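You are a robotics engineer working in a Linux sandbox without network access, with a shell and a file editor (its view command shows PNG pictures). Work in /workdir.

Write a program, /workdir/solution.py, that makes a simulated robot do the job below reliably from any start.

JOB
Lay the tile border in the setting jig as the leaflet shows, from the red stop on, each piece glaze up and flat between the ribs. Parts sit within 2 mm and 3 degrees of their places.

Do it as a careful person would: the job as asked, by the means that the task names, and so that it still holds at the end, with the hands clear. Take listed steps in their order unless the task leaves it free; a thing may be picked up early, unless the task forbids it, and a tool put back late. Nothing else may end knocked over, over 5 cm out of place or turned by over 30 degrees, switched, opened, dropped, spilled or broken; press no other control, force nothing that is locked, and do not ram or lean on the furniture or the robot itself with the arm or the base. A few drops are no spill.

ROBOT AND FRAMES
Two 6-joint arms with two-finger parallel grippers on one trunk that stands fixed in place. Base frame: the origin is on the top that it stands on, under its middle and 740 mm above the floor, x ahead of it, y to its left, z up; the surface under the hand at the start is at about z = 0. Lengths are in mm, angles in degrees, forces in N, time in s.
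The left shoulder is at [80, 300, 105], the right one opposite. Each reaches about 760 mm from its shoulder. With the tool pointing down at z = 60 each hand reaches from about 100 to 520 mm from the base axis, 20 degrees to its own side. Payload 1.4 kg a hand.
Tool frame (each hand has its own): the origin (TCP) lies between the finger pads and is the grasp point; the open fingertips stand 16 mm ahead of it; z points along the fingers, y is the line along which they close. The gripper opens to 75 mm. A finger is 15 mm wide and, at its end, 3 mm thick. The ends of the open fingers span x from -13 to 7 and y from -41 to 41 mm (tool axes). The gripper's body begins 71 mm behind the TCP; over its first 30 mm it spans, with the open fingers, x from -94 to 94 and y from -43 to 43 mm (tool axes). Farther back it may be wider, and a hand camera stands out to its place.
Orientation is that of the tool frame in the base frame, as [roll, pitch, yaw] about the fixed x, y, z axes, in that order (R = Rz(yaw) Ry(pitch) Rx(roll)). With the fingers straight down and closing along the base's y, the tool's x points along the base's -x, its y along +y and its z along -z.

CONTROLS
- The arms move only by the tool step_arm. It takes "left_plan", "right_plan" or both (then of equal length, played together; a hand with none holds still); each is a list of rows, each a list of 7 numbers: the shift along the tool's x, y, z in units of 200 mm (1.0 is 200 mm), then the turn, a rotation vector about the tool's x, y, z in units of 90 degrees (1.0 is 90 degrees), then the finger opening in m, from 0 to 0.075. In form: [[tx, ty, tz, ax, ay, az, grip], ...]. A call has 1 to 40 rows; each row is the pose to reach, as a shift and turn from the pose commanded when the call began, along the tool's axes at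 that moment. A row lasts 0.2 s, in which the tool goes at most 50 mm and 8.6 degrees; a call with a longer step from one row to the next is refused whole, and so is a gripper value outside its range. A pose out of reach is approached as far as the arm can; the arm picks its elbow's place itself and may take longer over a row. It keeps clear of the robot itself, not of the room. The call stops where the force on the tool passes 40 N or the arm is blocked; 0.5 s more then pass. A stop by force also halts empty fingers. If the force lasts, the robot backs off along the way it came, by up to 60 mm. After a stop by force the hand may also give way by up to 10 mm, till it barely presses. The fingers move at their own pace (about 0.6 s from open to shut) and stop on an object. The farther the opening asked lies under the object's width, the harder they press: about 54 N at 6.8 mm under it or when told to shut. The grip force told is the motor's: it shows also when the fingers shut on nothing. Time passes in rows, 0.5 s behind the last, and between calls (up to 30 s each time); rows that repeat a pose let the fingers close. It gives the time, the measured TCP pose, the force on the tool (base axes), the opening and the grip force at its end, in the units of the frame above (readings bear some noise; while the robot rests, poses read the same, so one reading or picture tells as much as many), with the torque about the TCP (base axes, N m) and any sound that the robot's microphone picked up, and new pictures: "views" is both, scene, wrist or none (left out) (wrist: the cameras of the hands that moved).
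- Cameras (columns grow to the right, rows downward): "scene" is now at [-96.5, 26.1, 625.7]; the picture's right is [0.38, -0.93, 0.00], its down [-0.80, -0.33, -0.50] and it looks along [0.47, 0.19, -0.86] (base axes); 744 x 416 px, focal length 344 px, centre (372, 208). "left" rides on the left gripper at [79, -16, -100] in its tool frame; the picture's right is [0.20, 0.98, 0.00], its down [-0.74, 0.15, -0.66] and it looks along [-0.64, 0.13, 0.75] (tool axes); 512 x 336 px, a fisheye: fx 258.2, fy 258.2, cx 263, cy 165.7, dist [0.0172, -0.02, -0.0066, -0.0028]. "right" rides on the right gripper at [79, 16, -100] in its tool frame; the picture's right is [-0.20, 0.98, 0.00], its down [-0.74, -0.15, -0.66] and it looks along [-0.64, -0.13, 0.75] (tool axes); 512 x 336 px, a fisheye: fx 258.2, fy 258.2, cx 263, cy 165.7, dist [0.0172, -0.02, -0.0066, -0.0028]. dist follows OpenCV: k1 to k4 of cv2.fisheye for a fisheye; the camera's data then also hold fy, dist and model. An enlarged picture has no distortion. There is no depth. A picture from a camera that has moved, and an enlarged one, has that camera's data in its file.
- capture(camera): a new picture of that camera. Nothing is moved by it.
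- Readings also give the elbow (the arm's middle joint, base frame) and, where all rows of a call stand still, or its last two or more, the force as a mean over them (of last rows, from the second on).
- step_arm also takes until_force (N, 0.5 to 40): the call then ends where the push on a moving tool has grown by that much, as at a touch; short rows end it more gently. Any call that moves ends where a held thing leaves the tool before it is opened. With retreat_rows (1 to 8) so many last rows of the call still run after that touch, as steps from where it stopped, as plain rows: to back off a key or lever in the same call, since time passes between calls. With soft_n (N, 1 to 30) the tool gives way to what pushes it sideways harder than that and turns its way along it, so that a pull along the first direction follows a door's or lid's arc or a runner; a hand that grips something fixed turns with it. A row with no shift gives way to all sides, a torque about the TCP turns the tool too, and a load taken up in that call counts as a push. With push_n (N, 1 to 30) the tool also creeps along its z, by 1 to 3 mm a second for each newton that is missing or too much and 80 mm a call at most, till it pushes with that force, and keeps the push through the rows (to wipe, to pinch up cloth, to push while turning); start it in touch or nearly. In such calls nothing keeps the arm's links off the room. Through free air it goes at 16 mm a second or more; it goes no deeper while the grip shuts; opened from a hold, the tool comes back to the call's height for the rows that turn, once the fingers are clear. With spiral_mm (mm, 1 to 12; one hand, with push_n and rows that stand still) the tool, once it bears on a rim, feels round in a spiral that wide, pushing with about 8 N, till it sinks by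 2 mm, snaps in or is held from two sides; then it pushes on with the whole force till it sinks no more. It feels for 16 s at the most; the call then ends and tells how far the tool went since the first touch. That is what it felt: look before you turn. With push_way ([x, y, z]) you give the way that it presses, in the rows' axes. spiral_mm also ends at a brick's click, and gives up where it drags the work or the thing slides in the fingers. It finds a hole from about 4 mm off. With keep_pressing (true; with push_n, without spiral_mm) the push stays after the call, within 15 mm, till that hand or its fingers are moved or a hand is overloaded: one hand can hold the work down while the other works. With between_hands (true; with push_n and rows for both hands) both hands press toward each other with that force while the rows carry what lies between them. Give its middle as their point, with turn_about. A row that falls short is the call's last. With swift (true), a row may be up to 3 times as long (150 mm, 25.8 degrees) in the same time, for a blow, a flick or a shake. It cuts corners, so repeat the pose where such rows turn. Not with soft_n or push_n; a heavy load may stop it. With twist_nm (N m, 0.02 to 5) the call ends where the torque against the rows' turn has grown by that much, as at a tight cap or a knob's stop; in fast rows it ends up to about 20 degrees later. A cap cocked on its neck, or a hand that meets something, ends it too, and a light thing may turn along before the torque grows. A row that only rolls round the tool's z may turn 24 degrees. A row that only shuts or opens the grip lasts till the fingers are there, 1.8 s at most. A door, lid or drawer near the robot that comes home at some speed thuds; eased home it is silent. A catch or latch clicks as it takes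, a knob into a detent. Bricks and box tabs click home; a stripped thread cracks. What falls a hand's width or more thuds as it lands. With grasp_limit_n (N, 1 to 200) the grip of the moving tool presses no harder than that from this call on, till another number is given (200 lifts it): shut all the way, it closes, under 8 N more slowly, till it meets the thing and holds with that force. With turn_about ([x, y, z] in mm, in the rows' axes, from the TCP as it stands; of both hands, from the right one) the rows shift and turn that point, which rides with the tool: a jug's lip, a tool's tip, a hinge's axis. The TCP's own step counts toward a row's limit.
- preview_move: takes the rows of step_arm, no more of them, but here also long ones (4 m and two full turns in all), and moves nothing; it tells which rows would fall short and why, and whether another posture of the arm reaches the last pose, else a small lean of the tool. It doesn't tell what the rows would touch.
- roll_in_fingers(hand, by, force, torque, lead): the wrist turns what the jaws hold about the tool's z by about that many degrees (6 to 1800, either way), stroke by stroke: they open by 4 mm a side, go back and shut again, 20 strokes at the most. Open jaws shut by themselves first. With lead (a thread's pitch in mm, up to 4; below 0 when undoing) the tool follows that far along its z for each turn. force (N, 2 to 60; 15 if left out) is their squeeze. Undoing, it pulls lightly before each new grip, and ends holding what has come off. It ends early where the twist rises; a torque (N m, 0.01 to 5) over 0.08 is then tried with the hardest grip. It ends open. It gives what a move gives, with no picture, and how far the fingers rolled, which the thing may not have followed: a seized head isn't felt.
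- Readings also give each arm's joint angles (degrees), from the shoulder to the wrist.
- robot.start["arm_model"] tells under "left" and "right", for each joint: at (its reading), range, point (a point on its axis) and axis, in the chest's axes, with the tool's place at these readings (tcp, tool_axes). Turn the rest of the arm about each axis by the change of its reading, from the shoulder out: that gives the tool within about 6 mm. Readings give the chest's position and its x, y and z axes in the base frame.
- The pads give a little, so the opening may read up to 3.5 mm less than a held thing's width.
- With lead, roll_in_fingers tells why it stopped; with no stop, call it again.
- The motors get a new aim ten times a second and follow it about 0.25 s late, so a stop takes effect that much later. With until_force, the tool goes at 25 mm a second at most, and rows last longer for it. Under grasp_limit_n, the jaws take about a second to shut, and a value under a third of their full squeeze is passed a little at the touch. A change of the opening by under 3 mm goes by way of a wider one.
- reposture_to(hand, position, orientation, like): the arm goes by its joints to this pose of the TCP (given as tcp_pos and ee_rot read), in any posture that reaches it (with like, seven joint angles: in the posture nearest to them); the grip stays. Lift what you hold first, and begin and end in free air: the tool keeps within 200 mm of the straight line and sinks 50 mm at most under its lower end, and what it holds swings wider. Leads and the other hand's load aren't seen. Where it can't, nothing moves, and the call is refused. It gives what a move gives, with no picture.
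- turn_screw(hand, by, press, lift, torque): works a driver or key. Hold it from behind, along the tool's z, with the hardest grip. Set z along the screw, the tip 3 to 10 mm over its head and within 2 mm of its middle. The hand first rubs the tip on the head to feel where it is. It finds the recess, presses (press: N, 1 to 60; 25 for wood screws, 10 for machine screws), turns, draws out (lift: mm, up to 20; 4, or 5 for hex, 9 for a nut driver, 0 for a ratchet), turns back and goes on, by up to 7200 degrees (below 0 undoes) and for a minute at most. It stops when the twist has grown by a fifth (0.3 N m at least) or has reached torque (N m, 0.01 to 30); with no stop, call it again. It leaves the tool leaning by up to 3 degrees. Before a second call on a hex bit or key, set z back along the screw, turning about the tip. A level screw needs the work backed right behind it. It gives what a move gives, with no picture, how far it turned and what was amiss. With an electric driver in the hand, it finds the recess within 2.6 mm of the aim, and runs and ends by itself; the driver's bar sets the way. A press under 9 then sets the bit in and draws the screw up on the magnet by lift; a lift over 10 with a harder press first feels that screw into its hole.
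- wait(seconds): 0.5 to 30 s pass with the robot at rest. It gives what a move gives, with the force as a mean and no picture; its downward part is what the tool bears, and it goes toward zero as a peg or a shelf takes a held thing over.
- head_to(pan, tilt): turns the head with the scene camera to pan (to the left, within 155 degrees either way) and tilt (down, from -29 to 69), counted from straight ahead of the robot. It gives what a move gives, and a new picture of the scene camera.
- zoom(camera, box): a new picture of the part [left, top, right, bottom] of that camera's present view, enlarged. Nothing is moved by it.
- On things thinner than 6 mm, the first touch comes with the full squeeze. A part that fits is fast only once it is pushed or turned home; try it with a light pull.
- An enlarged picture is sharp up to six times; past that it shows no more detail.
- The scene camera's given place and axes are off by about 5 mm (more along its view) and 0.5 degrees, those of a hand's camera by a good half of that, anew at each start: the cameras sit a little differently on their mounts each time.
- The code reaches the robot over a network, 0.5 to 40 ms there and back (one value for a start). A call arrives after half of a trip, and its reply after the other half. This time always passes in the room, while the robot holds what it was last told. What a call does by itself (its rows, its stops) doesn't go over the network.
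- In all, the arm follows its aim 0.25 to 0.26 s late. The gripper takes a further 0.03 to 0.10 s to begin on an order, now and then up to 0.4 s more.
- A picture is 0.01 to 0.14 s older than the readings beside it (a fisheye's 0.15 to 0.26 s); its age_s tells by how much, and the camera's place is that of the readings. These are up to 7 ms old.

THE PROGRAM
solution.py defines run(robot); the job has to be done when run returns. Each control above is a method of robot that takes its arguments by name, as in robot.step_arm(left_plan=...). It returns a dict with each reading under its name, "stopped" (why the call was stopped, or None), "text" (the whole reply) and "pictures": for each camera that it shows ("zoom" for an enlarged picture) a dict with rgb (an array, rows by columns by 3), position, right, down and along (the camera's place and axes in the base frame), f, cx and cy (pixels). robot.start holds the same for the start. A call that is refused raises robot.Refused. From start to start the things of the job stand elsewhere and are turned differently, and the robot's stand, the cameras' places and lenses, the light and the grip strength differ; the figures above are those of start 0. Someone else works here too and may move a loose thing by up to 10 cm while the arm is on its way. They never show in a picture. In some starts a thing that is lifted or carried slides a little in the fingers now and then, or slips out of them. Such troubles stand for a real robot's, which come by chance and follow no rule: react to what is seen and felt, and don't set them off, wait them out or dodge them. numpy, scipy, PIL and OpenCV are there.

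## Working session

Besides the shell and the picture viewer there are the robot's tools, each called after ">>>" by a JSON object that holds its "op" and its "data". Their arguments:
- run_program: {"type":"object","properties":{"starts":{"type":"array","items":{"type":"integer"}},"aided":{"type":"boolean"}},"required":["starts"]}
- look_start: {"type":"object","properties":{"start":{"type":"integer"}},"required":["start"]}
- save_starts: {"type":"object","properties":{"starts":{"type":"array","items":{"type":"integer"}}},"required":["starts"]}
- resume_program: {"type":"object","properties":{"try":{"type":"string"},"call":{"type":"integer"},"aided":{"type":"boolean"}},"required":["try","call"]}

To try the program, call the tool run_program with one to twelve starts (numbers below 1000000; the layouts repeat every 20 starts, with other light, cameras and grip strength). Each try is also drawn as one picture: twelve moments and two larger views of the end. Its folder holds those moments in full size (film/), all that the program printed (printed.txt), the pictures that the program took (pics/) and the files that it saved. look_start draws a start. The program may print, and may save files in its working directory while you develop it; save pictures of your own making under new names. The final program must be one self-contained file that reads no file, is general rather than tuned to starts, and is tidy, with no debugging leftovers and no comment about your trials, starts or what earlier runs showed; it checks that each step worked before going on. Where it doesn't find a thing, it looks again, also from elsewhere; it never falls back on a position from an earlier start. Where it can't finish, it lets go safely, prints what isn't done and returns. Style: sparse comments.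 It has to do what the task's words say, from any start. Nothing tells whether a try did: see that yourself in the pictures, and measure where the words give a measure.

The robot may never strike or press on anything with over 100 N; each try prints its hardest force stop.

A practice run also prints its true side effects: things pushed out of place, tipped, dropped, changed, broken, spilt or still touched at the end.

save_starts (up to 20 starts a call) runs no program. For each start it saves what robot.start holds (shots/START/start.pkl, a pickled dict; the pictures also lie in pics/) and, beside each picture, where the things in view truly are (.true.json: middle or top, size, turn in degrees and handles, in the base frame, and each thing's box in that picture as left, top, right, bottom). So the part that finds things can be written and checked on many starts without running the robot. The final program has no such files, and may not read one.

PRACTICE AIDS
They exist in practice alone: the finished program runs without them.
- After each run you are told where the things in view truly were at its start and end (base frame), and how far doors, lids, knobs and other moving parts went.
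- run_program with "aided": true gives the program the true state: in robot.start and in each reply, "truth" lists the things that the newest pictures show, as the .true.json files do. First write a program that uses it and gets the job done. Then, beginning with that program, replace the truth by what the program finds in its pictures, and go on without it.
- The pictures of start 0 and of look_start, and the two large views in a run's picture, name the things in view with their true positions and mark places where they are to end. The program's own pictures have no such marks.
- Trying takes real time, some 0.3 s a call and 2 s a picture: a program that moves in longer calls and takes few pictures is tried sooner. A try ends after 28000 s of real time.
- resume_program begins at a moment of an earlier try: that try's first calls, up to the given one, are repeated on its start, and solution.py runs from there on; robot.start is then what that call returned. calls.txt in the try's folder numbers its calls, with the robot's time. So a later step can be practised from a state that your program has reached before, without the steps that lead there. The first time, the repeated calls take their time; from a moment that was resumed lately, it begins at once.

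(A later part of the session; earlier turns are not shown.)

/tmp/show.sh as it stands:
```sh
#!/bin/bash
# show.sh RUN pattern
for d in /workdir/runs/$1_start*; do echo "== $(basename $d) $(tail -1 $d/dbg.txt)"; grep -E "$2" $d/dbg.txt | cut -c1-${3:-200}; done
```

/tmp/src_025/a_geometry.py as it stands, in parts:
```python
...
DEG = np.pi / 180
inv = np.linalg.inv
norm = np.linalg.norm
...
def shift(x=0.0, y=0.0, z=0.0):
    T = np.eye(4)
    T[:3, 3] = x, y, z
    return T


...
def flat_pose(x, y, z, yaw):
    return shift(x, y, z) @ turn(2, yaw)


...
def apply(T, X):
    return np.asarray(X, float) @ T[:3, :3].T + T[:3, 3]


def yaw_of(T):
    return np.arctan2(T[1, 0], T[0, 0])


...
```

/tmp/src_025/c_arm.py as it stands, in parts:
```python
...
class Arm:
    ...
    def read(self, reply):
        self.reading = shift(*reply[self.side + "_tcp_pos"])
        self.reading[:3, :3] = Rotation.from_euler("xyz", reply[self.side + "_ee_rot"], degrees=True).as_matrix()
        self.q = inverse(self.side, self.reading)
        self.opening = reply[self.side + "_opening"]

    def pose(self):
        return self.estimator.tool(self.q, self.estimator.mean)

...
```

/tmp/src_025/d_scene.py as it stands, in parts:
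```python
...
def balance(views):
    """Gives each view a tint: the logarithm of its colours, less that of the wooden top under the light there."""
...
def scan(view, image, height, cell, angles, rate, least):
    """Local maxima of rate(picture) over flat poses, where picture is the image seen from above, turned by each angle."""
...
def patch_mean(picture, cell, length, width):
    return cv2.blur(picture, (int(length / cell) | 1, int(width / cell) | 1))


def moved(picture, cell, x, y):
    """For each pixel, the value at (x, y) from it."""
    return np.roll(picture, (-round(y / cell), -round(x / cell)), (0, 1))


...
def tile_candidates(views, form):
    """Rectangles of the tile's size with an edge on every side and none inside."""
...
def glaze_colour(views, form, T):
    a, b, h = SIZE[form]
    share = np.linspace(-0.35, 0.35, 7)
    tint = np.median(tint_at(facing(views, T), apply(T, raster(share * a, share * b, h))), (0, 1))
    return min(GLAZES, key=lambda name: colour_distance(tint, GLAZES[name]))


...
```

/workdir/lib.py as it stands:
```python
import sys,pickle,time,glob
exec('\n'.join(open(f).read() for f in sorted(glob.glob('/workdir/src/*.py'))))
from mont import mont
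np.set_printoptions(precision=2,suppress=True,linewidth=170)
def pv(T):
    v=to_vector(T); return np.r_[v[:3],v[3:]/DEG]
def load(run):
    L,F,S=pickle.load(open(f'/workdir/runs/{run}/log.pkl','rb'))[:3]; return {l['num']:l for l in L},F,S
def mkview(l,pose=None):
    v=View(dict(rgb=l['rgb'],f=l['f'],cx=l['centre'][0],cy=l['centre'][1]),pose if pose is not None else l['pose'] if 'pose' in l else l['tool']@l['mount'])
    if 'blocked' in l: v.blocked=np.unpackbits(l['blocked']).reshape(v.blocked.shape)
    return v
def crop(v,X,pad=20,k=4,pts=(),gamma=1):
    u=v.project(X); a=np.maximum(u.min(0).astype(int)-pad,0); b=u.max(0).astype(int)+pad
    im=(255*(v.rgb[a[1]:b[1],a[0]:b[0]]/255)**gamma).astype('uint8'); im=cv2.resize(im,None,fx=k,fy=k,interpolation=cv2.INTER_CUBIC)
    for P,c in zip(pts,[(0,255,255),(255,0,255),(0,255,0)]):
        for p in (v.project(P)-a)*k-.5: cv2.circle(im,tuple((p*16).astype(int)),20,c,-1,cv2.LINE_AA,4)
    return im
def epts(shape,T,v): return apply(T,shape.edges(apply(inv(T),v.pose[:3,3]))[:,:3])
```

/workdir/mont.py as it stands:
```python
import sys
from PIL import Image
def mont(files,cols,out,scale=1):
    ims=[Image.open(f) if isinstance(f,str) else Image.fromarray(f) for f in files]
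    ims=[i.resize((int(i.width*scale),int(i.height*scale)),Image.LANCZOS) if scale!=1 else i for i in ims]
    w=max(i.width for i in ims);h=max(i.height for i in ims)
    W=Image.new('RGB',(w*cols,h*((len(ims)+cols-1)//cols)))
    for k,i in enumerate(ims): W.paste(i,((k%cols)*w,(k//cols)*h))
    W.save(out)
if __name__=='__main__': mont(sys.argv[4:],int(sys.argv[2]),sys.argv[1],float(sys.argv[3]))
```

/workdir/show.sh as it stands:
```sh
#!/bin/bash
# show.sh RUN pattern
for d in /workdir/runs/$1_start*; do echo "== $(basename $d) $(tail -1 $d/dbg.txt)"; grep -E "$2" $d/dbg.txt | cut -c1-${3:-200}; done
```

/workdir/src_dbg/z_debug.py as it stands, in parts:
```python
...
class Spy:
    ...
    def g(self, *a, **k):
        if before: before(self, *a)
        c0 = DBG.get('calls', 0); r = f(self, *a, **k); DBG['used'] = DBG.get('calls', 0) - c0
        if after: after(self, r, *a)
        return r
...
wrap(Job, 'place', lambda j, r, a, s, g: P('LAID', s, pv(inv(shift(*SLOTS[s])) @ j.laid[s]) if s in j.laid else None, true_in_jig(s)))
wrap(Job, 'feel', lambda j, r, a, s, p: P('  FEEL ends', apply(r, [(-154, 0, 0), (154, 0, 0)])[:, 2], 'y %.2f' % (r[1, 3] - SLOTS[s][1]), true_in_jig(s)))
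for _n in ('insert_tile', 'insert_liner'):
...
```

>>> {"op": "run_program", "data": {"starts": [25,28,30,32,33,35,37,39,45,50,53,57], "aided": true}}

```text
start 25: the program ran to its end; ended at 1121 s after 641 calls; force stops 0; side effects: none; picture: runs/026_start25/film.png
truly, at the start (base frame, mm): setting jig middle [326.0, 185.0, 16.0], turned 44.0 degrees; blue narrow tile middle [212.0, 486.0, 10.0], turned -86.0 degrees; white square tile middle [313.0, 610.0, 10.0], turned -179.0 degrees; orange narrow tile middle [425.0, -50.0, 10.0], turned -88.0 degrees; green square tile middle [210.0, 586.0, 10.0], turned -84.0 degrees; orange narrow tile middle [408.0, 481.0, 10.0], turned -170.0 degrees; white square tile middle [225.0, -53.0, 10.0], turned -93.0 degrees; blue narrow tile middle [355.0, -50.0, 10.0], turned -86.0 degrees; green square tile middle [307.0, 493.0, 10.0], turned -90.0 degrees; black pencil liner middle [325.0, -127.0, 15.0], turned 0.0 degrees; black pencil liner middle [340.0, -309.0, 11.0], turned -158.0 degrees; grey tile tray middle [306.0, 543.0, 7.0], turned -89.0 degrees; grey trim tray middle [325.0, -115.0, 7.0], turned -90.0 degrees; grey square tile middle [400.0, 590.0, 10.0], turned -92.0 degrees; red t-shirt middle [620.0, -181.0, 34.0]; white narrow tile middle [291.0, -55.0, 10.0], turned 0.0 degrees
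truly, at the end (base frame, mm): setting jig middle [326.0, 185.0, 16.0], turned 44.0 degrees; blue narrow tile middle [224.0, 86.0, 28.0], turned 44.0 degrees; white square tile middle [364.0, 222.0, 28.0], turned 134.0 degrees; orange narrow tile middle [335.0, 194.0, 28.0], turned 44.0 degrees; green square tile middle [420.0, 275.0, 28.0], turned -135.0 degrees; orange narrow tile middle [280.0, 141.0, 28.0], turned 44.0 degrees; white square tile middle [251.0, 113.0, 28.0], turned 133.0 degrees; blue narrow tile middle [391.0, 248.0, 28.0], turned 44.0 degrees; green square tile middle [307.0, 166.0, 28.0], turned 44.0 degrees; black pencil liner middle [351.0, 160.0, 33.0], turned 44.0 degrees; black pencil liner middle [301.0, 210.0, 33.0], turned 44.0 degrees
Looking again: the blue narrow does not go into its place.
The border is laid.

start 28: the program ran to its end; ended at 1088 s after 607 calls; force stops 0; side effects: none; picture: runs/026_start28/film.png
truly, at the start (base frame, mm): setting jig middle [381.0, 171.0, 16.0], turned 105.0 degrees; blue narrow tile middle [281.0, 472.0, 10.0], turned -86.0 degrees; white square tile middle [371.0, 562.0, 10.0], turned 21.0 degrees; orange narrow tile middle [497.0, -82.0, 10.0], turned -91.0 degrees; green square tile middle [279.0, 572.0, 10.0], turned -84.0 degrees; orange narrow tile middle [471.0, 475.0, 10.0], turned -91.0 degrees; white square tile middle [278.0, -89.0, 10.0], turned -91.0 degrees; blue narrow tile middle [394.0, -79.0, 10.0], turned 18.0 degrees; green square tile middle [376.0, 478.0, 10.0], turned -90.0 degrees; black pencil liner middle [380.0, -160.0, 15.0], turned 2.0 degrees; black pencil liner middle [382.0, -214.0, 15.0], turned 2.0 degrees; grey trim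 tray middle [380.0, -148.0, 7.0], turned -88.0 degrees; grey tile tray middle [375.0, 528.0, 7.0], turned -89.0 degrees; white narrow tile middle [344.0, -89.0, 10.0], turned 2.0 degrees; red t-shirt middle [670.0, -231.0, 34.0]; grey square tile middle [469.0, 575.0, 10.0], turned -92.0 degrees
truly, at the end (base frame, mm): setting jig middle [381.0, 171.0, 16.0], turned 105.0 degrees; blue narrow tile middle [418.0, 33.0, 28.0], turned 105.0 degrees; white square tile middle [408.0, 72.0, 28.0], turned -75.0 degrees; orange narrow tile middle [378.0, 184.0, 28.0], turned -74.0 degrees; green square tile middle [387.0, 146.0, 28.0], turned 105.0 degrees; orange narrow tile middle [398.0, 109.0, 28.0], turned -75.0 degrees; white square tile middle [367.0, 221.0, 28.0], turned -74.0 degrees; blue narrow tile middle [357.0, 259.0, 28.0], turned 105.0 degrees; green square tile middle [347.0, 297.0, 28.0], turned 105.0 degrees; black pencil liner middle [347.0, 162.0, 33.0], turned 105.0 degrees; black pencil liner middle [415.0, 181.0, 33.0], turned 105.0 degrees
The border is laid.

start 30: the program ran to its end; ended at 1113 s after 623 calls; force stops 0; side effects: none; picture: runs/026_start30/film.png
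truly, at the start (base frame, mm): setting jig middle [387.0, 175.0, 16.0], turned 70.0 degrees; blue narrow tile middle [251.0, 471.0, 10.0], turned -86.0 degrees; white square tile middle [349.0, 594.0, 10.0], turned 84.0 degrees; orange narrow tile middle [470.0, -83.0, 10.0], turned 164.0 degrees; green square tile middle [248.0, 571.0, 10.0], turned -84.0 degrees; orange narrow tile middle [441.0, 475.0, 10.0], turned -91.0 degrees; white square tile middle [268.0, -83.0, 10.0], turned -98.0 degrees; blue narrow tile middle [398.0, -92.0, 10.0], turned -91.0 degrees; green square tile middle [359.0, 452.0, 10.0], turned -31.0 degrees; black pencil liner middle [361.0, -166.0, 15.0], turned -5.0 degrees; black pencil liner middle [356.0, -220.0, 15.0], turned -5.0 degrees; grey trim tray middle [362.0, -154.0, 7.0], turned -95.0 degrees; grey tile tray middle [345.0, 528.0, 7.0], turned -89.0 degrees; white narrow tile middle [334.0, -91.0, 10.0], turned -5.0 degrees; red t-shirt middle [670.0, -231.0, 34.0]; grey square tile middle [438.0, 575.0, 10.0], turned -92.0 degrees
truly, at the end (base frame, mm): setting jig middle [387.0, 175.0, 16.0], turned 70.0 degrees; blue narrow tile middle [338.0, 42.0, 28.0], turned 70.0 degrees; white square tile middle [351.0, 78.0, 28.0], turned -110.0 degrees; orange narrow tile middle [391.0, 188.0, 28.0], turned -109.0 degrees; green square tile middle [379.0, 151.0, 28.0], turned 160.0 degrees; orange narrow tile middle [365.0, 114.0, 28.0], turned 69.0 degrees; white square tile middle [404.0, 224.0, 28.0], turned -109.0 degrees; blue narrow tile middle [418.0, 261.0, 28.0], turned 70.0 degrees; green square tile middle [432.0, 297.0, 28.0], turned -110.0 degrees; black pencil liner middle [354.0, 187.0, 33.0], turned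 70.0 degrees; black pencil liner middle [420.0, 163.0, 33.0], turned 70.0 degrees
The border is laid.

start 32: the program ran to its end; ended at 1292 s after 701 calls; force stops 0; side effects: none; picture: runs/026_start32/film.png
truly, at the start (base frame, mm): setting jig middle [358.0, 181.0, 16.0], turned 160.0 degrees; blue narrow tile middle [252.0, 450.0, 10.0], turned -102.0 degrees; white square tile middle [375.0, 534.0, 10.0], turned -42.0 degrees; orange narrow tile middle [463.0, -97.0, 10.0], turned -87.0 degrees; green square tile middle [278.0, 546.0, 10.0], turned -100.0 degrees; orange narrow tile middle [435.0, 400.0, 10.0], turned -107.0 degrees; white square tile middle [263.0, -102.0, 10.0], turned -92.0 degrees; blue narrow tile middle [391.0, -115.0, 10.0], turned -73.0 degrees; green square tile middle [361.0, 426.0, 10.0], turned 128.0 degrees; black pencil liner middle [364.0, -175.0, 15.0], turned 1.0 degrees; black pencil liner middle [363.0, -328.0, 11.0], turned 177.0 degrees; grey trim tray middle [363.0, -163.0, 7.0], turned -89.0 degrees; white narrow tile middle [329.0, -104.0, 10.0], turned 1.0 degrees; grey tile tray middle [358.0, 478.0, 7.0], turned -105.0 degrees; red t-shirt middle [670.0, -231.0, 34.0]; grey square tile middle [461.0, 496.0, 10.0], turned -108.0 degrees
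truly, at the end (base frame, mm): setting jig middle [358.0, 181.0, 16.0], turned 160.0 degrees; blue narrow tile middle [492.0, 132.0, 28.0], turned 160.0 degrees; white square tile middle [455.0, 145.0, 28.0], turned -110.0 degrees; orange narrow tile middle [345.0, 186.0, 28.0], turned -20.0 degrees; green square tile middle [236.0, 226.0, 28.0], turned -110.0 degrees; orange narrow tile middle [419.0, 158.0, 28.0], turned 160.0 degrees; white square tile middle [309.0, 199.0, 28.0], turned -20.0 degrees; blue narrow tile middle [273.0, 212.0, 28.0], turned 160.0 degrees; green square tile middle [382.0, 173.0, 28.0], turned 70.0 degrees; black pencil liner middle [345.0, 147.0, 33.0], turned 160.0 degrees; black pencil liner middle [370.0, 214.0, 33.0], turned -20.0 degrees
Looking again: the blue narrow is not where it was.
Looking again: the blue narrow is not where it was.
The border is laid.

start 33: the program ran to its end; ended at 876 s after 527 calls; force stops 0; side effects: none; picture: runs/026_start33/film.png
truly, at the start (base frame, mm): setting jig middle [270.0, 210.0, 16.0], turned -90.0 degrees; blue narrow tile middle [183.0, 498.0, 10.0], turned -86.0 degrees; white square tile middle [276.0, 600.0, 10.0], turned -93.0 degrees; orange narrow tile middle [375.0, -50.0, 10.0], turned -88.0 degrees; green square tile middle [181.0, 598.0, 10.0], turned -84.0 degrees; orange narrow tile middle [373.0, 501.0, 10.0], turned -91.0 degrees; white square tile middle [175.0, -53.0, 10.0], turned -93.0 degrees; blue narrow tile middle [305.0, -50.0, 10.0], turned -86.0 degrees; green square tile middle [278.0, 505.0, 10.0], turned -90.0 degrees; black pencil liner middle [275.0, -127.0, 15.0], turned 0.0 degrees; black pencil liner middle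 [275.0, -181.0, 15.0], turned 0.0 degrees; tile border leaflet middle [572.0, 211.0, 133.0], turned -94.0 degrees; red t-shirt middle [570.0, -181.0, 34.0]; grey trim tray middle [275.0, -115.0, 7.0], turned -90.0 degrees; grey tile tray middle [277.0, 555.0, 7.0], turned -89.0 degrees; white narrow tile middle [241.0, -55.0, 10.0], turned 0.0 degrees
truly, at the end (base frame, mm): setting jig middle [270.0, 210.0, 16.0], turned -90.0 degrees; blue narrow tile middle [270.0, 353.0, 28.0], turned -90.0 degrees; white square tile middle [270.0, 158.0, 28.0], turned -180.0 degrees; orange narrow tile middle [270.0, 197.0, 28.0], turned -90.0 degrees; green square tile middle [270.0, 80.0, 28.0], turned 179.0 degrees; orange narrow tile middle [270.0, 275.0, 28.0], turned -90.0 degrees; white square tile middle [270.0, 313.0, 28.0], turned 0.0 degrees; blue narrow tile middle [270.0, 119.0, 28.0], turned -90.0 degrees; green square tile middle [270.0, 236.0, 28.0], turned -90.0 degrees; black pencil liner middle [235.0, 210.0, 33.0], turned 90.0 degrees; black pencil liner middle [306.0, 210.0, 33.0], turned 90.0 degrees
The border is laid.

start 35: the program ran to its end; ended at 1126 s after 645 calls; force stops 0; side effects: none; picture: runs/026_start35/film.png
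truly, at the start (base frame, mm): setting jig middle [370.0, 160.0, 16.0], turned -90.0 degrees; blue narrow tile middle [245.0, 448.0, 10.0], turned -149.0 degrees; white square tile middle [329.0, 562.0, 10.0], turned -119.0 degrees; orange narrow tile middle [457.0, -82.0, 10.0], turned -84.0 degrees; green square tile middle [251.0, 557.0, 10.0], turned -80.0 degrees; orange narrow tile middle [449.0, 474.0, 10.0], turned -87.0 degrees; white square tile middle [261.0, -116.0, 10.0], turned -116.0 degrees; blue narrow tile middle [387.0, -86.0, 10.0], turned -82.0 degrees; green square tile middle [354.0, 471.0, 10.0], turned -86.0 degrees; black pencil liner middle [362.0, -165.0, 15.0], turned 4.0 degrees; black pencil liner middle [365.0, -259.0, 15.0], turned 3.0 degrees; grey trim tray middle [361.0, -153.0, 7.0], turned -86.0 degrees; grey tile tray middle [350.0, 520.0, 7.0], turned -85.0 degrees; white narrow tile middle [324.0, -96.0, 10.0], turned 4.0 degrees; grey square tile middle [441.0, 573.0, 10.0], turned -88.0 degrees; red t-shirt middle [670.0, -231.0, 34.0]
truly, at the end (base frame, mm): setting jig middle [370.0, 160.0, 16.0], turned -90.0 degrees; blue narrow tile middle [370.0, 302.0, 28.0], turned -90.0 degrees; white square tile middle [370.0, 263.0, 28.0], turned 180.0 degrees; orange narrow tile middle [370.0, 146.0, 28.0], turned -90.0 degrees; green square tile middle [370.0, 186.0, 28.0], turned -90.0 degrees; orange narrow tile middle [370.0, 225.0, 28.0], turned 90.0 degrees; white square tile middle [370.0, 108.0, 28.0], turned -180.0 degrees; blue narrow tile middle [370.0, 69.0, 28.0], turned -90.0 degrees; green square tile middle [370.0, 30.0, 28.0], turned 179.0 degrees; black pencil liner middle [405.0, 160.0, 33.0], turned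 90.0 degrees; black pencil liner middle [335.0, 160.0, 33.0], turned 90.0 degrees
The border is laid.

start 37: the program ran to its end; ended at 912 s after 521 calls; force stops 0; side effects: none; picture: runs/026_start37/film.png
truly, at the start (base frame, mm): setting jig middle [306.0, 195.0, 16.0], turned -2.0 degrees; blue narrow tile middle [204.0, 506.0, 10.0], turned -94.0 degrees; white square tile middle [302.0, 574.0, 10.0], turned -95.0 degrees; orange narrow tile middle [425.0, -50.0, 10.0], turned -88.0 degrees; green square tile middle [216.0, 605.0, 10.0], turned -92.0 degrees; orange narrow tile middle [393.0, 482.0, 10.0], turned -99.0 degrees; white square tile middle [225.0, -53.0, 10.0], turned -93.0 degrees; blue narrow tile middle [360.0, -32.0, 10.0], turned 40.0 degrees; green square tile middle [299.0, 499.0, 10.0], turned -98.0 degrees; black pencil liner middle [325.0, -127.0, 15.0], turned 0.0 degrees; black pencil liner middle [327.0, -277.0, 11.0], turned 5.0 degrees; grey tile tray middle [305.0, 549.0, 7.0], turned -97.0 degrees; grey trim tray middle [325.0, -115.0, 7.0], turned -90.0 degrees; grey square tile middle [405.0, 582.0, 10.0], turned -100.0 degrees; red t-shirt middle [620.0, -181.0, 34.0]; white narrow tile middle [291.0, -55.0, 10.0], turned 0.0 degrees
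truly, at the end (base frame, mm): setting jig middle [306.0, 195.0, 16.0], turned -2.0 degrees; blue narrow tile middle [163.0, 201.0, 28.0], turned 178.0 degrees; white square tile middle [202.0, 199.0, 28.0], turned -92.0 degrees; orange narrow tile middle [320.0, 195.0, 28.0], turned -2.0 degrees; green square tile middle [436.0, 190.0, 28.0], turned 178.0 degrees; orange narrow tile middle [241.0, 197.0, 28.0], turned 178.0 degrees; white square tile middle [358.0, 193.0, 28.0], turned -93.0 degrees; blue narrow tile middle [397.0, 192.0, 28.0], turned 178.0 degrees; green square tile middle [280.0, 196.0, 28.0], turned -92.0 degrees; black pencil liner middle [304.0, 159.0, 33.0], turned -2.0 degrees; black pencil liner middle [307.0, 230.0, 33.0], turned -2.0 degrees
Looking again: the fingers met something beside the white square.
The border is laid.

start 39: the program ran to its end; ended at 850 s after 486 calls; force stops 0; side effects: none; picture: runs/026_start39/film.png
truly, at the start (base frame, mm): setting jig middle [326.0, 82.0, 16.0], turned -1.0 degrees; blue narrow tile middle [198.0, 395.0, 10.0], turned -96.0 degrees; white square tile middle [307.0, 480.0, 10.0], turned -103.0 degrees; orange narrow tile middle [429.0, -118.0, 10.0], turned -85.0 degrees; green square tile middle [213.0, 494.0, 10.0], turned -94.0 degrees; orange narrow tile middle [385.0, 382.0, 10.0], turned 52.0 degrees; white square tile middle [229.0, -132.0, 10.0], turned -90.0 degrees; blue narrow tile middle [359.0, -122.0, 10.0], turned -83.0 degrees; green square tile middle [308.0, 401.0, 10.0], turned 37.0 degrees; black pencil liner middle [333.0, -201.0, 15.0], turned 3.0 degrees; black pencil liner middle [313.0, -409.0, 11.0], turned -20.0 degrees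; grey trim tray middle [333.0, -189.0, 7.0], turned -87.0 degrees; grey square tile middle [401.0, 466.0, 10.0], turned -102.0 degrees; grey tile tray middle [300.0, 435.0, 7.0], turned -99.0 degrees; white narrow tile middle [295.0, -131.0, 10.0], turned 3.0 degrees; red t-shirt middle [620.0, -281.0, 34.0]
truly, at the end (base frame, mm): setting jig middle [326.0, 82.0, 16.0], turned -1.0 degrees; blue narrow tile middle [417.0, 80.0, 28.0], turned 179.0 degrees; white square tile middle [378.0, 81.0, 28.0], turned 179.0 degrees; orange narrow tile middle [339.0, 81.0, 28.0], turned 179.0 degrees; green square tile middle [300.0, 83.0, 28.0], turned -91.0 degrees; orange narrow tile middle [262.0, 84.0, 28.0], turned -2.0 degrees; white square tile middle [223.0, 85.0, 28.0], turned 89.0 degrees; blue narrow tile middle [183.0, 85.0, 28.0], turned -2.0 degrees; green square tile middle [456.0, 79.0, 28.0], turned -1.0 degrees; black pencil liner middle [325.0, 47.0, 33.0], turned -2.0 degrees; black pencil liner middle [327.0, 117.0, 33.0], turned 179.0 degrees
The border is laid.

start 45: the program ran to its end; ended at 941 s after 545 calls; force stops 0; side effects: none; picture: runs/026_start45/film.png
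truly, at the start (base frame, mm): setting jig middle [326.0, 185.0, 16.0], turned 44.0 degrees; blue narrow tile middle [212.0, 486.0, 10.0], turned -86.0 degrees; white square tile middle [313.0, 610.0, 10.0], turned -179.0 degrees; orange narrow tile middle [425.0, -50.0, 10.0], turned -88.0 degrees; green square tile middle [210.0, 586.0, 10.0], turned -84.0 degrees; orange narrow tile middle [408.0, 481.0, 10.0], turned -170.0 degrees; white square tile middle [225.0, -53.0, 10.0], turned -93.0 degrees; blue narrow tile middle [355.0, -50.0, 10.0], turned -86.0 degrees; green square tile middle [307.0, 493.0, 10.0], turned -90.0 degrees; black pencil liner middle [325.0, -127.0, 15.0], turned 0.0 degrees; black pencil liner middle [340.0, -309.0, 11.0], turned -158.0 degrees; grey tile tray middle [306.0, 543.0, 7.0], turned -89.0 degrees; grey trim tray middle [325.0, -115.0, 7.0], turned -90.0 degrees; grey square tile middle [400.0, 590.0, 10.0], turned -92.0 degrees; red t-shirt middle [620.0, -181.0, 34.0]; white narrow tile middle [291.0, -55.0, 10.0], turned 0.0 degrees
truly, at the end (base frame, mm): setting jig middle [326.0, 185.0, 16.0], turned 44.0 degrees; blue narrow tile middle [223.0, 87.0, 28.0], turned 44.0 degrees; white square tile middle [364.0, 221.0, 28.0], turned 134.0 degrees; orange narrow tile middle [335.0, 194.0, 28.0], turned 44.0 degrees; green square tile middle [419.0, 275.0, 28.0], turned -135.0 degrees; orange narrow tile middle [280.0, 140.0, 28.0], turned 44.0 degrees; white square tile middle [252.0, 113.0, 28.0], turned 134.0 degrees; blue narrow tile middle [391.0, 248.0, 28.0], turned 44.0 degrees; green square tile middle [308.0, 167.0, 28.0], turned 44.0 degrees; black pencil liner middle [351.0, 160.0, 33.0], turned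 44.0 degrees; black pencil liner middle [302.0, 210.0, 33.0], turned 44.0 degrees
The border is laid.

start 50: the program ran to its end; ended at 1181 s after 676 calls; force stops 0; side effects: none; picture: runs/026_start50/film.png
truly, at the start (base frame, mm): setting jig middle [387.0, 175.0, 16.0], turned 70.0 degrees; blue narrow tile middle [251.0, 471.0, 10.0], turned -86.0 degrees; white square tile middle [349.0, 594.0, 10.0], turned 84.0 degrees; orange narrow tile middle [470.0, -83.0, 10.0], turned 164.0 degrees; green square tile middle [248.0, 571.0, 10.0], turned -84.0 degrees; orange narrow tile middle [441.0, 475.0, 10.0], turned -91.0 degrees; white square tile middle [268.0, -83.0, 10.0], turned -98.0 degrees; blue narrow tile middle [398.0, -92.0, 10.0], turned -91.0 degrees; green square tile middle [359.0, 452.0, 10.0], turned -31.0 degrees; black pencil liner middle [361.0, -166.0, 15.0], turned -5.0 degrees; black pencil liner middle [356.0, -220.0, 15.0], turned -5.0 degrees; grey trim tray middle [362.0, -154.0, 7.0], turned -95.0 degrees; grey tile tray middle [345.0, 528.0, 7.0], turned -89.0 degrees; white narrow tile middle [334.0, -91.0, 10.0], turned -5.0 degrees; red t-shirt middle [670.0, -231.0, 34.0]; grey square tile middle [438.0, 575.0, 10.0], turned -92.0 degrees
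truly, at the end (base frame, mm): setting jig middle [387.0, 175.0, 16.0], turned 70.0 degrees; blue narrow tile middle [339.0, 41.0, 28.0], turned 70.0 degrees; white square tile middle [351.0, 78.0, 28.0], turned -110.0 degrees; orange narrow tile middle [391.0, 188.0, 28.0], turned -110.0 degrees; green square tile middle [431.0, 297.0, 28.0], turned 160.0 degrees; orange narrow tile middle [365.0, 114.0, 28.0], turned 70.0 degrees; white square tile middle [405.0, 224.0, 28.0], turned -110.0 degrees; blue narrow tile middle [418.0, 261.0, 28.0], turned 71.0 degrees; green square tile middle [379.0, 151.0, 28.0], turned -110.0 degrees; black pencil liner middle [354.0, 187.0, 33.0], turned 70.0 degrees; black pencil liner middle [420.0, 163.0, 33.0], turned 70.0 degrees
The border is laid.

start 53: the program ran to its end; ended at 895 s after 510 calls; force stops 0; side effects: none; picture: runs/026_start53/film.png
truly, at the start (base frame, mm): setting jig middle [270.0, 210.0, 16.0], turned -90.0 degrees; blue narrow tile middle [183.0, 498.0, 10.0], turned -86.0 degrees; white square tile middle [276.0, 600.0, 10.0], turned -93.0 degrees; orange narrow tile middle [375.0, -50.0, 10.0], turned -88.0 degrees; green square tile middle [181.0, 598.0, 10.0], turned -84.0 degrees; orange narrow tile middle [373.0, 501.0, 10.0], turned -91.0 degrees; white square tile middle [175.0, -53.0, 10.0], turned -93.0 degrees; blue narrow tile middle [305.0, -50.0, 10.0], turned -86.0 degrees; green square tile middle [278.0, 505.0, 10.0], turned -90.0 degrees; black pencil liner middle [275.0, -127.0, 15.0], turned 0.0 degrees; black pencil liner middle [275.0, -181.0, 15.0], turned 0.0 degrees; tile border leaflet middle [572.0, 211.0, 133.0], turned -94.0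 degrees; red t-shirt middle [570.0, -181.0, 34.0]; grey trim tray middle [275.0, -115.0, 7.0], turned -90.0 degrees; grey tile tray middle [277.0, 555.0, 7.0], turned -89.0 degrees; white narrow tile middle [241.0, -55.0, 10.0], turned 0.0 degrees
truly, at the end (base frame, mm): setting jig middle [270.0, 210.0, 16.0], turned -90.0 degrees; blue narrow tile middle [270.0, 353.0, 28.0], turned -90.0 degrees; white square tile middle [270.0, 313.0, 28.0], turned 0.0 degrees; orange narrow tile middle [270.0, 196.0, 28.0], turned -90.0 degrees; green square tile middle [270.0, 80.0, 28.0], turned 180.0 degrees; orange narrow tile middle [270.0, 275.0, 28.0], turned -90.0 degrees; white square tile middle [270.0, 158.0, 28.0], turned -180.0 degrees; blue narrow tile middle [270.0, 119.0, 28.0], turned -90.0 degrees; green square tile middle [270.0, 236.0, 28.0], turned -90.0 degrees; black pencil liner middle [234.0, 210.0, 33.0], turned 90.0 degrees; black pencil liner middle [306.0, 210.0, 33.0], turned 90.0 degrees
Looking again: the blue narrow is not where it was.
The border is laid.

start 57: the program ran to its end; ended at 640 s after 331 calls; force stops 0; side effects: none; picture: runs/026_start57/film.png
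truly, at the start (base frame, mm): setting jig middle [306.0, 195.0, 16.0], turned -2.0 degrees; blue narrow tile middle [204.0, 506.0, 10.0], turned -94.0 degrees; white square tile middle [302.0, 574.0, 10.0], turned -95.0 degrees; orange narrow tile middle [425.0, -50.0, 10.0], turned -88.0 degrees; green square tile middle [216.0, 605.0, 10.0], turned -92.0 degrees; orange narrow tile middle [393.0, 482.0, 10.0], turned -99.0 degrees; white square tile middle [225.0, -53.0, 10.0], turned -93.0 degrees; blue narrow tile middle [360.0, -32.0, 10.0], turned 40.0 degrees; green square tile middle [299.0, 499.0, 10.0], turned -98.0 degrees; black pencil liner middle [325.0, -127.0, 15.0], turned 0.0 degrees; black pencil liner middle [327.0, -277.0, 11.0], turned 5.0 degrees; grey tile tray middle [305.0, 549.0, 7.0], turned -97.0 degrees; grey trim tray middle [325.0, -115.0, 7.0], turned -90.0 degrees; grey square tile middle [405.0, 582.0, 10.0], turned -100.0 degrees; red t-shirt middle [620.0, -181.0, 34.0]; white narrow tile middle [291.0, -55.0, 10.0], turned 0.0 degrees
truly, at the end (base frame, mm): setting jig middle [306.0, 195.0, 16.0], turned -2.0 degrees; blue narrow tile middle [210.0, 558.0, 10.0], turned -82.0 degrees; white square tile middle [202.0, 199.0, 28.0], turned -92.0 degrees; orange narrow tile middle [319.0, 195.0, 28.0], turned -1.0 degrees; green square tile middle [216.0, 605.0, 10.0], turned -92.0 degrees; orange narrow tile middle [241.0, 198.0, 28.0], turned 178.0 degrees; white square tile middle [358.0, 193.0, 28.0], turned -2.0 degrees; blue narrow tile middle [164.0, 201.0, 28.0], turned -2.0 degrees; green square tile middle [280.0, 196.0, 28.0], turned -93.0 degrees; black pencil liner middle [325.0, -127.0, 15.0], turned 0.0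 degrees; black pencil liner middle [327.0, -277.0, 11.0], turned 5.0 degrees
Looking again: the blue narrow is not where it was.
Looking again: no blue narrow is in sight and in reach.
Looking again: no blue narrow is in sight and in reach.
Looking again: no blue narrow is in sight and in reach.
Looking again: no blue narrow is in sight and in reach.
Looking again: no blue narrow is in sight and in reach.
Looking again: no blue narrow is in sight and in reach.
Looking again: no blue narrow is in sight and in reach.
Looking again: no blue narrow is in sight and in reach.
Not laid: pieces 7 (blue narrow), 8 (green square), 9 (black liner), 10 (black liner).
```

```bash
cd /workdir; ./show.sh 026 'TROUBLE|STOPPED|TEXT|INSERT False|STANDUP|ODD|SOUND' 150 | awk '!s[$0]++' | head -70; grep -E 'survey|PICK' runs/026_start57/dbg.txt | tail -14 | cut -c1-330; grep -h FEEL runs/026_*/dbg.txt | cut -c1-48 | tr '\n' ';' | sed 's/FEEL ends//g; s/  */ /g'
```

```text
== 026_start25 [1122] calls 641 looks 79 real 1701 cpu 105
[211]   INSERT False () [-1.92 -0.45  5.81 -0.1   0.35  0.06] [-1.2 -1.  -0.6  0.3 -0.4 -0.1]
[225]   INSERT False () [-1.05 -0.26  3.31  0.07  0.46  0.06] [ 0.1 -0.7 -1.8  0.3 -8.7 -0. ]
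[240]   INSERT False () [-0.71  0.18  4.43 -0.17  0.25  0.23] [-0.7 -0.7 -2.   0.8 -0.9  0.7]
[256]   INSERT False () [-1.07 -0.15  5.02  0.08  0.33  0.12] [-1.2 -0.8 -0.6 -0.1 -0.3 -0.1]
[256] TROUBLE the blue narrow does not go into its place call 124 pic 19
[471]   INSERT False () [0.02 2.93 3.47 0.63 0.03 0.2 ] [-0.1  0.  -0.2  0.3 -0.1 -0.3]
== 026_start28 [1088] calls 607 looks 73 real 1658 cpu 106
== 026_start30 [1113] calls 623 looks 74 real 1667 cpu 110
[518]   INSERT False () [ 0.47  2.61  3.34  0.23 -0.08 -0.01] [-0.3 -0.   0.   0.2 -0.1 -0.1]
== 026_start32 [1292] calls 701 looks 85 real 1871 cpu 154
[173] TROUBLE the blue narrow is not where it was call 62 pic 13
[650] TROUBLE the blue narrow is not where it was call 337 pic 57
== 026_start33 [876] calls 527 looks 69 real 1400 cpu 69
== 026_start35 [1126] calls 645 looks 76 real 1702 cpu 115
[242]   INSERT False () [ 0.65  0.47  2.82  0.2   0.12 -0.14] [-0.3 -0.3 -0.8 -0.3  0.2 -0.4]
[318]   INSERT False () [ 0.58 -0.5   2.95  0.16 -0.18  0.04] [-0.3 -0.4 -0.1  0.  -0.  -0. ]
[535]   INSERT False () [-0.55 -1.22  3.23 -0.55  0.3  -0.03] [-0.2 -0.3  0.2  0.2 -0.1  0.1]
== 026_start37 [912] calls 521 looks 70 real 1487 cpu 88
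[424] TROUBLE the fingers met something beside the white square call 229 pic 43
== 026_start39 [850] calls 486 looks 69 real 1334 cpu 58
[183]   INSERT False () [-0.18 -1.38  2.93 -0.55  0.03  0.03] [ 0.2  0.1  0.  -0.1  0.1  0.1]
== 026_start45 [940] calls 545 looks 70 real 1493 cpu 72
[392]   INSERT False () [-0.89  0.3   2.57 -0.03  0.1  -0.1 ] [-0.2 -0.4 -0.3 -1.  -0.3 -0.1]
== 026_start50 [1181] calls 676 looks 75 real 1745 cpu 120
[545]   INSERT False () [ 0.25  2.65  3.27  0.6  -0.01  0.02] [-1.3 -0.  -0.6 -0.  -0.2  0.1]
[678]   INSERT False () [-0.04  1.31  2.54  0.24  0.15 -0.01] [ 0.4 -0.4 -0.7 -0.   3.3 -0.1]
== 026_start53 [896] calls 510 looks 72 real 1408 cpu 102
[473] TROUBLE the blue narrow is not where it was call 271 pic 50
== 026_start57 [640] calls 331 looks 49 real 1239 cpu 182
[156] TROUBLE the blue narrow is not where it was call 58 pic 13
[515] TROUBLE no blue narrow is in sight and in reach call 282 pic 49
[533] TROUBLE no blue narrow is in sight and in reach call 289 pic 49
[552] TROUBLE no blue narrow is in sight and in reach call 296 pic 49
[572] TROUBLE no blue narrow is in sight and in reach call 303 pic 49
[589] TROUBLE no blue narrow is in sight and in reach call 310 pic 49
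[607] TROUBLE no blue narrow is in sight and in reach call 317 pic 49
[623] TROUBLE no blue narrow is in sight and in reach call 324 pic 49
[640] TROUBLE no blue narrow is in sight and in reach call 331 pic 49
[166] PICK call 68 left  blue narrow [354.89 -34.06   4.  ] spin 0 tilt 0 
[235] PICK call 100 left  white square [302.   568.72   4.  ] spin -90 tilt 0 
[288] PICK call 134 left  orange narrow [391.8  477.54   4.  ] spin 0 tilt 0 
[335] PICK call 164 left  green square [298.74 494.29   4.  ] spin -90 tilt 0 
[389] PICK call 202 left  orange narrow [420.47 -52.45   4.  ] spin 180 tilt 24 
[445] PICK call 238 left  white square [222.02 -54.27   4.  ] spin -90 tilt 8 
[515] survey jig [304.9  191.57] -2 far 477 black liner 320,-129,4; black liner 323,-279,0; white narrow 288,-57,4; green square 217,599,4; grey square 404,576,4
[533] survey jig [304.87 191.65] -2 far 477 black liner 320,-129,4; black liner 323,-279,0; white narrow 288,-57,4; grey square 404,576,4; green square 217,599,4
[552] survey jig [304.91 191.45] -2 far 477 black liner 320,-129,4; black liner 323,-279,0; white narrow 287,-57,4; green square 216,599,4; grey square 404,575,4
[572] survey jig [304.53 191.53] -2 far 477 black liner 320,-129,4; black liner 323,-279,0; white narrow 287,-56,4; green square 216,599,4; grey square 403,575,4
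[589] survey jig [305.07 191.87] -2 far 478 black liner 324,-279,0; black liner 321,-129,4; white narrow 288,-57,4; grey square 405,576,4; green square 217,600,4
[607] survey jig [305.14 191.81] -2 far 478 black liner 324,-279,0; black liner 321,-129,4; white narrow 288,-57,4; grey square 405,576,4; green square 217,600,4
[623] survey jig [304.98 191.52] -2 far 478 black liner 323,-279,0; black liner 320,-129,4; white narrow 288,-57,4; grey square 404,576,4; green square 217,599,4
[640] survey jig [305.21 191.84] -2 far 478 black liner 324,-279,0; black liner 321,-129,4; white narrow 288,-57,4; grey square 405,576,4; green square 217,600,4
[916] [-0.1 0.36] y 0.35 TRUE blac;[1111] [-0.12 0.01] y -0.35 TRUE bl;[884] [0.54 0.01] y 0.35 TRUE black ;[1078] [ 0.11 -0.31] y -0.35 TRUE bl;[907] [0.06 0.06] y 0.35 TRUE black ;[1099] [-0.04 -0.35] y -0.35 TRUE bl;[1089] [-0.05 -0.04] y 0.35 TRUE bla;[1281] [ 0.34 -0.14] y -0.35 TRUE bl;[678] [0.34 0.07] y 0.35 TRUE black ;[863] [-0.04 0.13] y -0.35 TRUE bla;[929] [0.14 0.09] y 0.35 TRUE black ;[1113] [0.06 0.06] y -0.35 TRUE blac;[711] [0.32 0.27] y 0.35 TRUE black ;[899] [-0.06 0.13] y -0.35 TRUE bla;[726] [-0.02 0.25] y 0.35 TRUE blac;[835] [0.31 0.18] y -0.35 TRUE black;[737] [0.01 0.23] y 0.35 TRUE black ;[930] [ 0.08 -0.2 ] y -0.35 TRUE bla;[965] [0.13 0.05] y 0.35 TRUE black ;[1167] [ 0.22 -0.13] y -0.35 TRUE bl;[734] [ 0.14 -0.17] y 0.35 TRUE blac;[883] [0.37 0.35] y -0.35 TRUE black;
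```

```bash
cd /workdir && python - <<'E'
exec(open('/workdir/lib.py').read())
from PIL import Image
L,F,S=load('026_start57')
print(len(S))
ims=[]
for k in (0,5,10,20):
    v=mkview(S[k]); X=np.array([(x,y,10) for x in (150,330) for y in (470,650)],float)
    im=crop(v,X,5,4); ims.append(cv2.resize(im,(int(im.shape[1]*420/im.shape[0]),420)))
h=np.hstack(ims[:2]); g=np.hstack(ims[2:]); w=min(h.shape[1],g.shape[1])
Image.fromarray(np.vstack([h[:,:w],g[:,:w]])).save('v/s57.png')
views=[mkview(s) for s in S[10:15]]; balance(views)
for form in ('narrow','square'):
    print(form,[(round(s,2),T[:2,3].round().tolist(),round(yaw_of(T)/DEG),glaze_colour(views,form,T)) for s,_,T in tile_candidates(views,form)])
E
grep -E 'survey' runs/026_start57/dbg.txt | head -2 | cut -c1-500
```

```text
50
narrow [(np.float32(0.95), [289.0, -57.0], 0, 'white'), (np.float32(0.93), [368.0, 186.0], 82, 'white'), (np.float32(0.88), [331.0, 197.0], 0, 'orange'), (np.float32(0.87), [250.0, 203.0], 0, 'orange'), (np.float32(0.77), [437.0, 179.0], 90, 'grey'), (np.float32(0.69), [289.0, 191.0], 90, 'green'), (np.float32(0.63), [168.0, 205.0], 0, 'grey'), (np.float32(0.54), [541.0, 152.0], 98, 'white'), (np.float32(0.45), [69.0, 217.0], 158, 'grey'), (np.float32(0.45), [402.0, 190.0], 172, 'grey'), (np.float32(0.35), [221.0, 593.0], 128, 'green'), (np.float32(0.35), [208.0, 189.0], 98, 'white'), (np.float32(0.34), [356.0, 194.0], 172, 'white'), (np.float32(0.33), [371.0, 206.0], 90, 'white'), (np.float32(0.33), [383.0, 194.0], 0, 'white'), (np.float32(0.32), [276.0, 202.0], 7, 'green')]
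square [(np.float32(0.93), [369.0, 194.0], 0, 'white'), (np.float32(0.85), [291.0, 199.0], 0, 'green'), (np.float32(0.85), [217.0, 598.0], 0, 'green'), (np.float32(0.84), [403.0, 575.0], 82, 'grey'), (np.float32(0.66), [209.0, 200.0], 0, 'white'), (np.float32(0.64), [439.0, 187.0], 0, 'grey'), (np.float32(0.33), [57.0, 221.0], 68, 'grey'), (np.float32(0.3), [51.0, -225.0], 68, 'bare')]
[19] survey jig [304.5  191.63] -2 far 477 black liner 320,-129,4; black liner 323,-279,0; white narrow 288,-57,4; white square 222,-54,4; white square 302,569,4; green square 217,599,4; green square 299,494,4; grey square 404,576,4; blue narrow 355,-34,4; orange narrow 420,-53,4; orange narrow 392,477,4; blue narrow 204,501,4
[166] survey jig [304.51 191.69] -2 far 477 black liner 320,-129,4; black liner 323,-279,0; white narrow 288,-57,4; white square 222,-54,4; white square 302,569,4; grey square 404,576,4; green square 217,599,4; green square 299,494,4; orange narrow 420,-52,4; blue narrow 355,-34,4; orange narrow 392,478,4
```

View /workdir/v/s57.png

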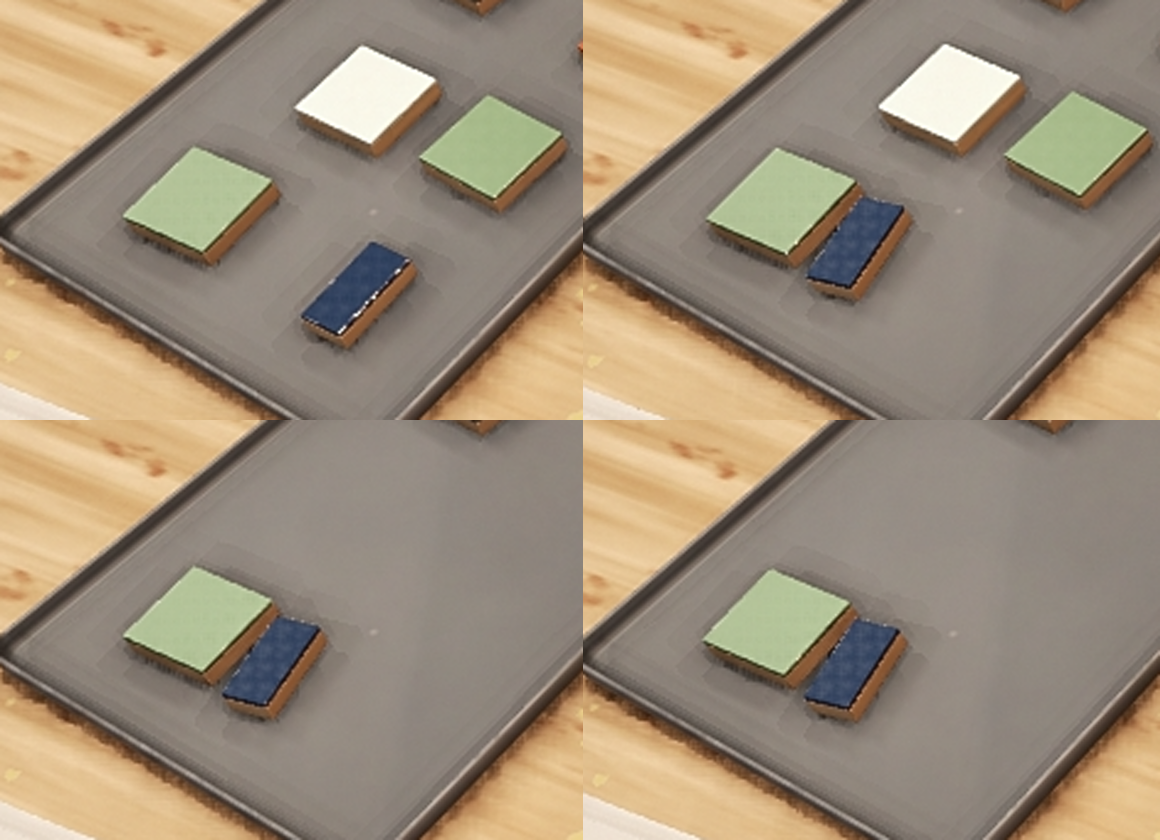

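```bash
cd /workdir && cat > t_cand.py <<'E'
exec(open('/workdir/lib.py').read())
L,F,S=load('026_start57')
for i in (0,10):
    views=[mkview(s) for s in S[i:i+5]]; balance(views)
    a,b=23,48
    def parts(picture):
        across = [np.tanh(np.sqrt(cv2.transform(cv2.Sobel(picture, -1, *order) ** 2, np.ones((1, 3)))) / 1.2) for order in ((1, 0), (0, 1))]
        ends = cv2.dilate(patch_mean(across[0], 2, 1, b - 6), np.ones((1, 2)))
        flanks = cv2.dilate(patch_mean(across[1], 2, a - 6, 1), np.ones((2, 1)))
        sides = [moved(ends, 2, s * a / 2, 0) for s in (-1, 1)] + [moved(flanks, 2, 0, s * b / 2) for s in (-1, 1)]
        return sides+[patch_mean(across[0] + across[1], 2, a - 12, b - 12)]
    def rate(p):
        s=parts(p); return (np.min(s[:4],0)+np.mean(s[:4],0))/2-2*s[4]
    v=views[0]; at=(204,501) if i==0 else (210,553)
    P=[p for p in scan(v,2*np.exp(v.tint/2),15,2,np.arange(0,180,7.5)*DEG,rate,-0.3) if norm(p[1][:2,3]-at)<8]
    s,T=max(P,key=lambda p:p[0]); print(s,T[:2,3],yaw_of(T)/DEG)
    for k in range(5):
        out={}
        def r2(p): out['x']=parts(p)[k]; return rate(p)
        scan(v,2*np.exp(v.tint/2),15,2,[yaw_of(T)],r2,9)
        sc=rate
        eye, axis = v.pose[:3, 3], v.pose[:3, :3] @ np.r_[(np.array(v.rgb.shape[1::-1]) / 2 - v.centre) / v.f, 1]
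        middle=eye + axis * (15 - eye[2]) / axis[2]; fr=flat_pose(*middle,yaw_of(T))@shift(-500,-500)
        c,r=(apply(inv(fr),T[:3,3])[:2]/2).round().astype(int); print('  ',k,out['x'][r,c].round(2),end='')
    print()
E
python t_cand.py; cat t_scene.py; cat sdata.py
```

```text
0.3778271 [203.59 500.99] 82.5
   0 0.95   1 0.99   2 0.97   3 0.94   4 0.28
0.11902672 [210.48 550.54] 97.5
   0 0.99   1 0.87   2 0.93   3 0.95   4 0.39
exec(open('/workdir/lib.py').read())
from sdata import surveys
C={}
for k,(tr,P) in surveys().items():
    if sys.argv[1:] and not any(a in k for a in sys.argv[1:]): continue
    t=time.time(); V=[View(p) if 'position' in p else mkview(p) for p in P]; balance(V); J=find_jig(V,{}); t1=time.time()-t
    jig=[x for x in tr if 'jig' in x['name']][0]
    if J is None: print(k,'NO JIG'); continue
    ps=find_pieces(V,J); out=[]; seen=set(); errs=[]
    T=[x for x in tr if x['name'].endswith('tile') or 'liner' in x['name']]
    for p in ps:
        i=min(range(len(T)),key=lambda i:norm(p.pose[:2,3]-T[i]['centre'][:2])); x=T[i]; d=p.pose[:2,3]-x['centre'][:2]
        if norm(d)<22 and p.form in x['name']:
            seen.add(i); errs.append(d); dy=(yaw_of(p.pose)/DEG-x['yaw']+45)%90-45
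            if p.form!='liner':
                a,b,h=p.size; sh=np.linspace(-.35,.35,7); C.setdefault(x['name'].split()[0],[]).append(np.median(tint_at(facing(V,p.pose),apply(p.pose,raster(sh*a,sh*b,h))),(0,1)))
            if p.colour not in x['name'] or p.pose[2,3]!=x['foot_top_z'][0] or abs(dy)>4: out.append(f'{x["name"]}:{p} z{p.pose[2,3]} dyaw {dy:.0f}')
        else: out.append(f'extra {p} {p.pose[:3,3].round()}')
    out+=[f'MISSED {T[i]["name"]} {T[i]["centre"]}' for i in range(len(T)) if i not in seen]
    print(k,'%.0fs'%(time.time()-t),'jig err',J[:2,3]-jig['centre'][:2],'%.1f'%((yaw_of(J)/DEG-jig['yaw']+180)%360-180),len(ps),'maxerr',np.abs(errs).max(0),'|',' | '.join(out),flush=True)
for n,v in C.items(): print(n,len(v),np.median(v,0),np.min(v,0),np.max(v,0),'margin %.2f'%min(min(colour_distance(x,g) for m,g in GLAZES.items() if m!=n)-colour_distance(x,GLAZES[n]) for x in v))
import pickle,glob
def surveys():
    D={}
    for f in sorted(glob.glob('runs/010_start*/exp.pkl')):
        tr,P=pickle.load(open(f,'rb')); D[f.split('/')[1]]=(tr,[z for _,z in P[:4]])
    for f in sorted(glob.glob('runs/011_start*/exp.pkl')):
        tr,P,_=pickle.load(open(f,'rb')); D[f.split('/')[1]]=(tr,[P[k] for k in (0,1,4,3)])
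    for f in sorted(glob.glob('runs/*/survey0.pkl')):
        D[f.split('/')[1]]=pickle.load(open(f,'rb'))
    return D
_s=surveys
def surveys():
    D=_s(); seen=set()
    for f in sorted(glob.glob('runs/*/log.pkl')):
        k=f.split('/')[1]; s=k.split('start')[1]
        if s in seen: continue
        S=pickle.load(open(f,'rb'))[2]
        if not S or len(S)<4 or not S[0]['truth']: continue
        seen.add(s); tr={}
        for v in S[:4]:
            for t in v['truth']: tr[(t['name'],tuple(t['centre']))]=t
        D[k]=(list(tr.values()),S[:4])
    return D
```

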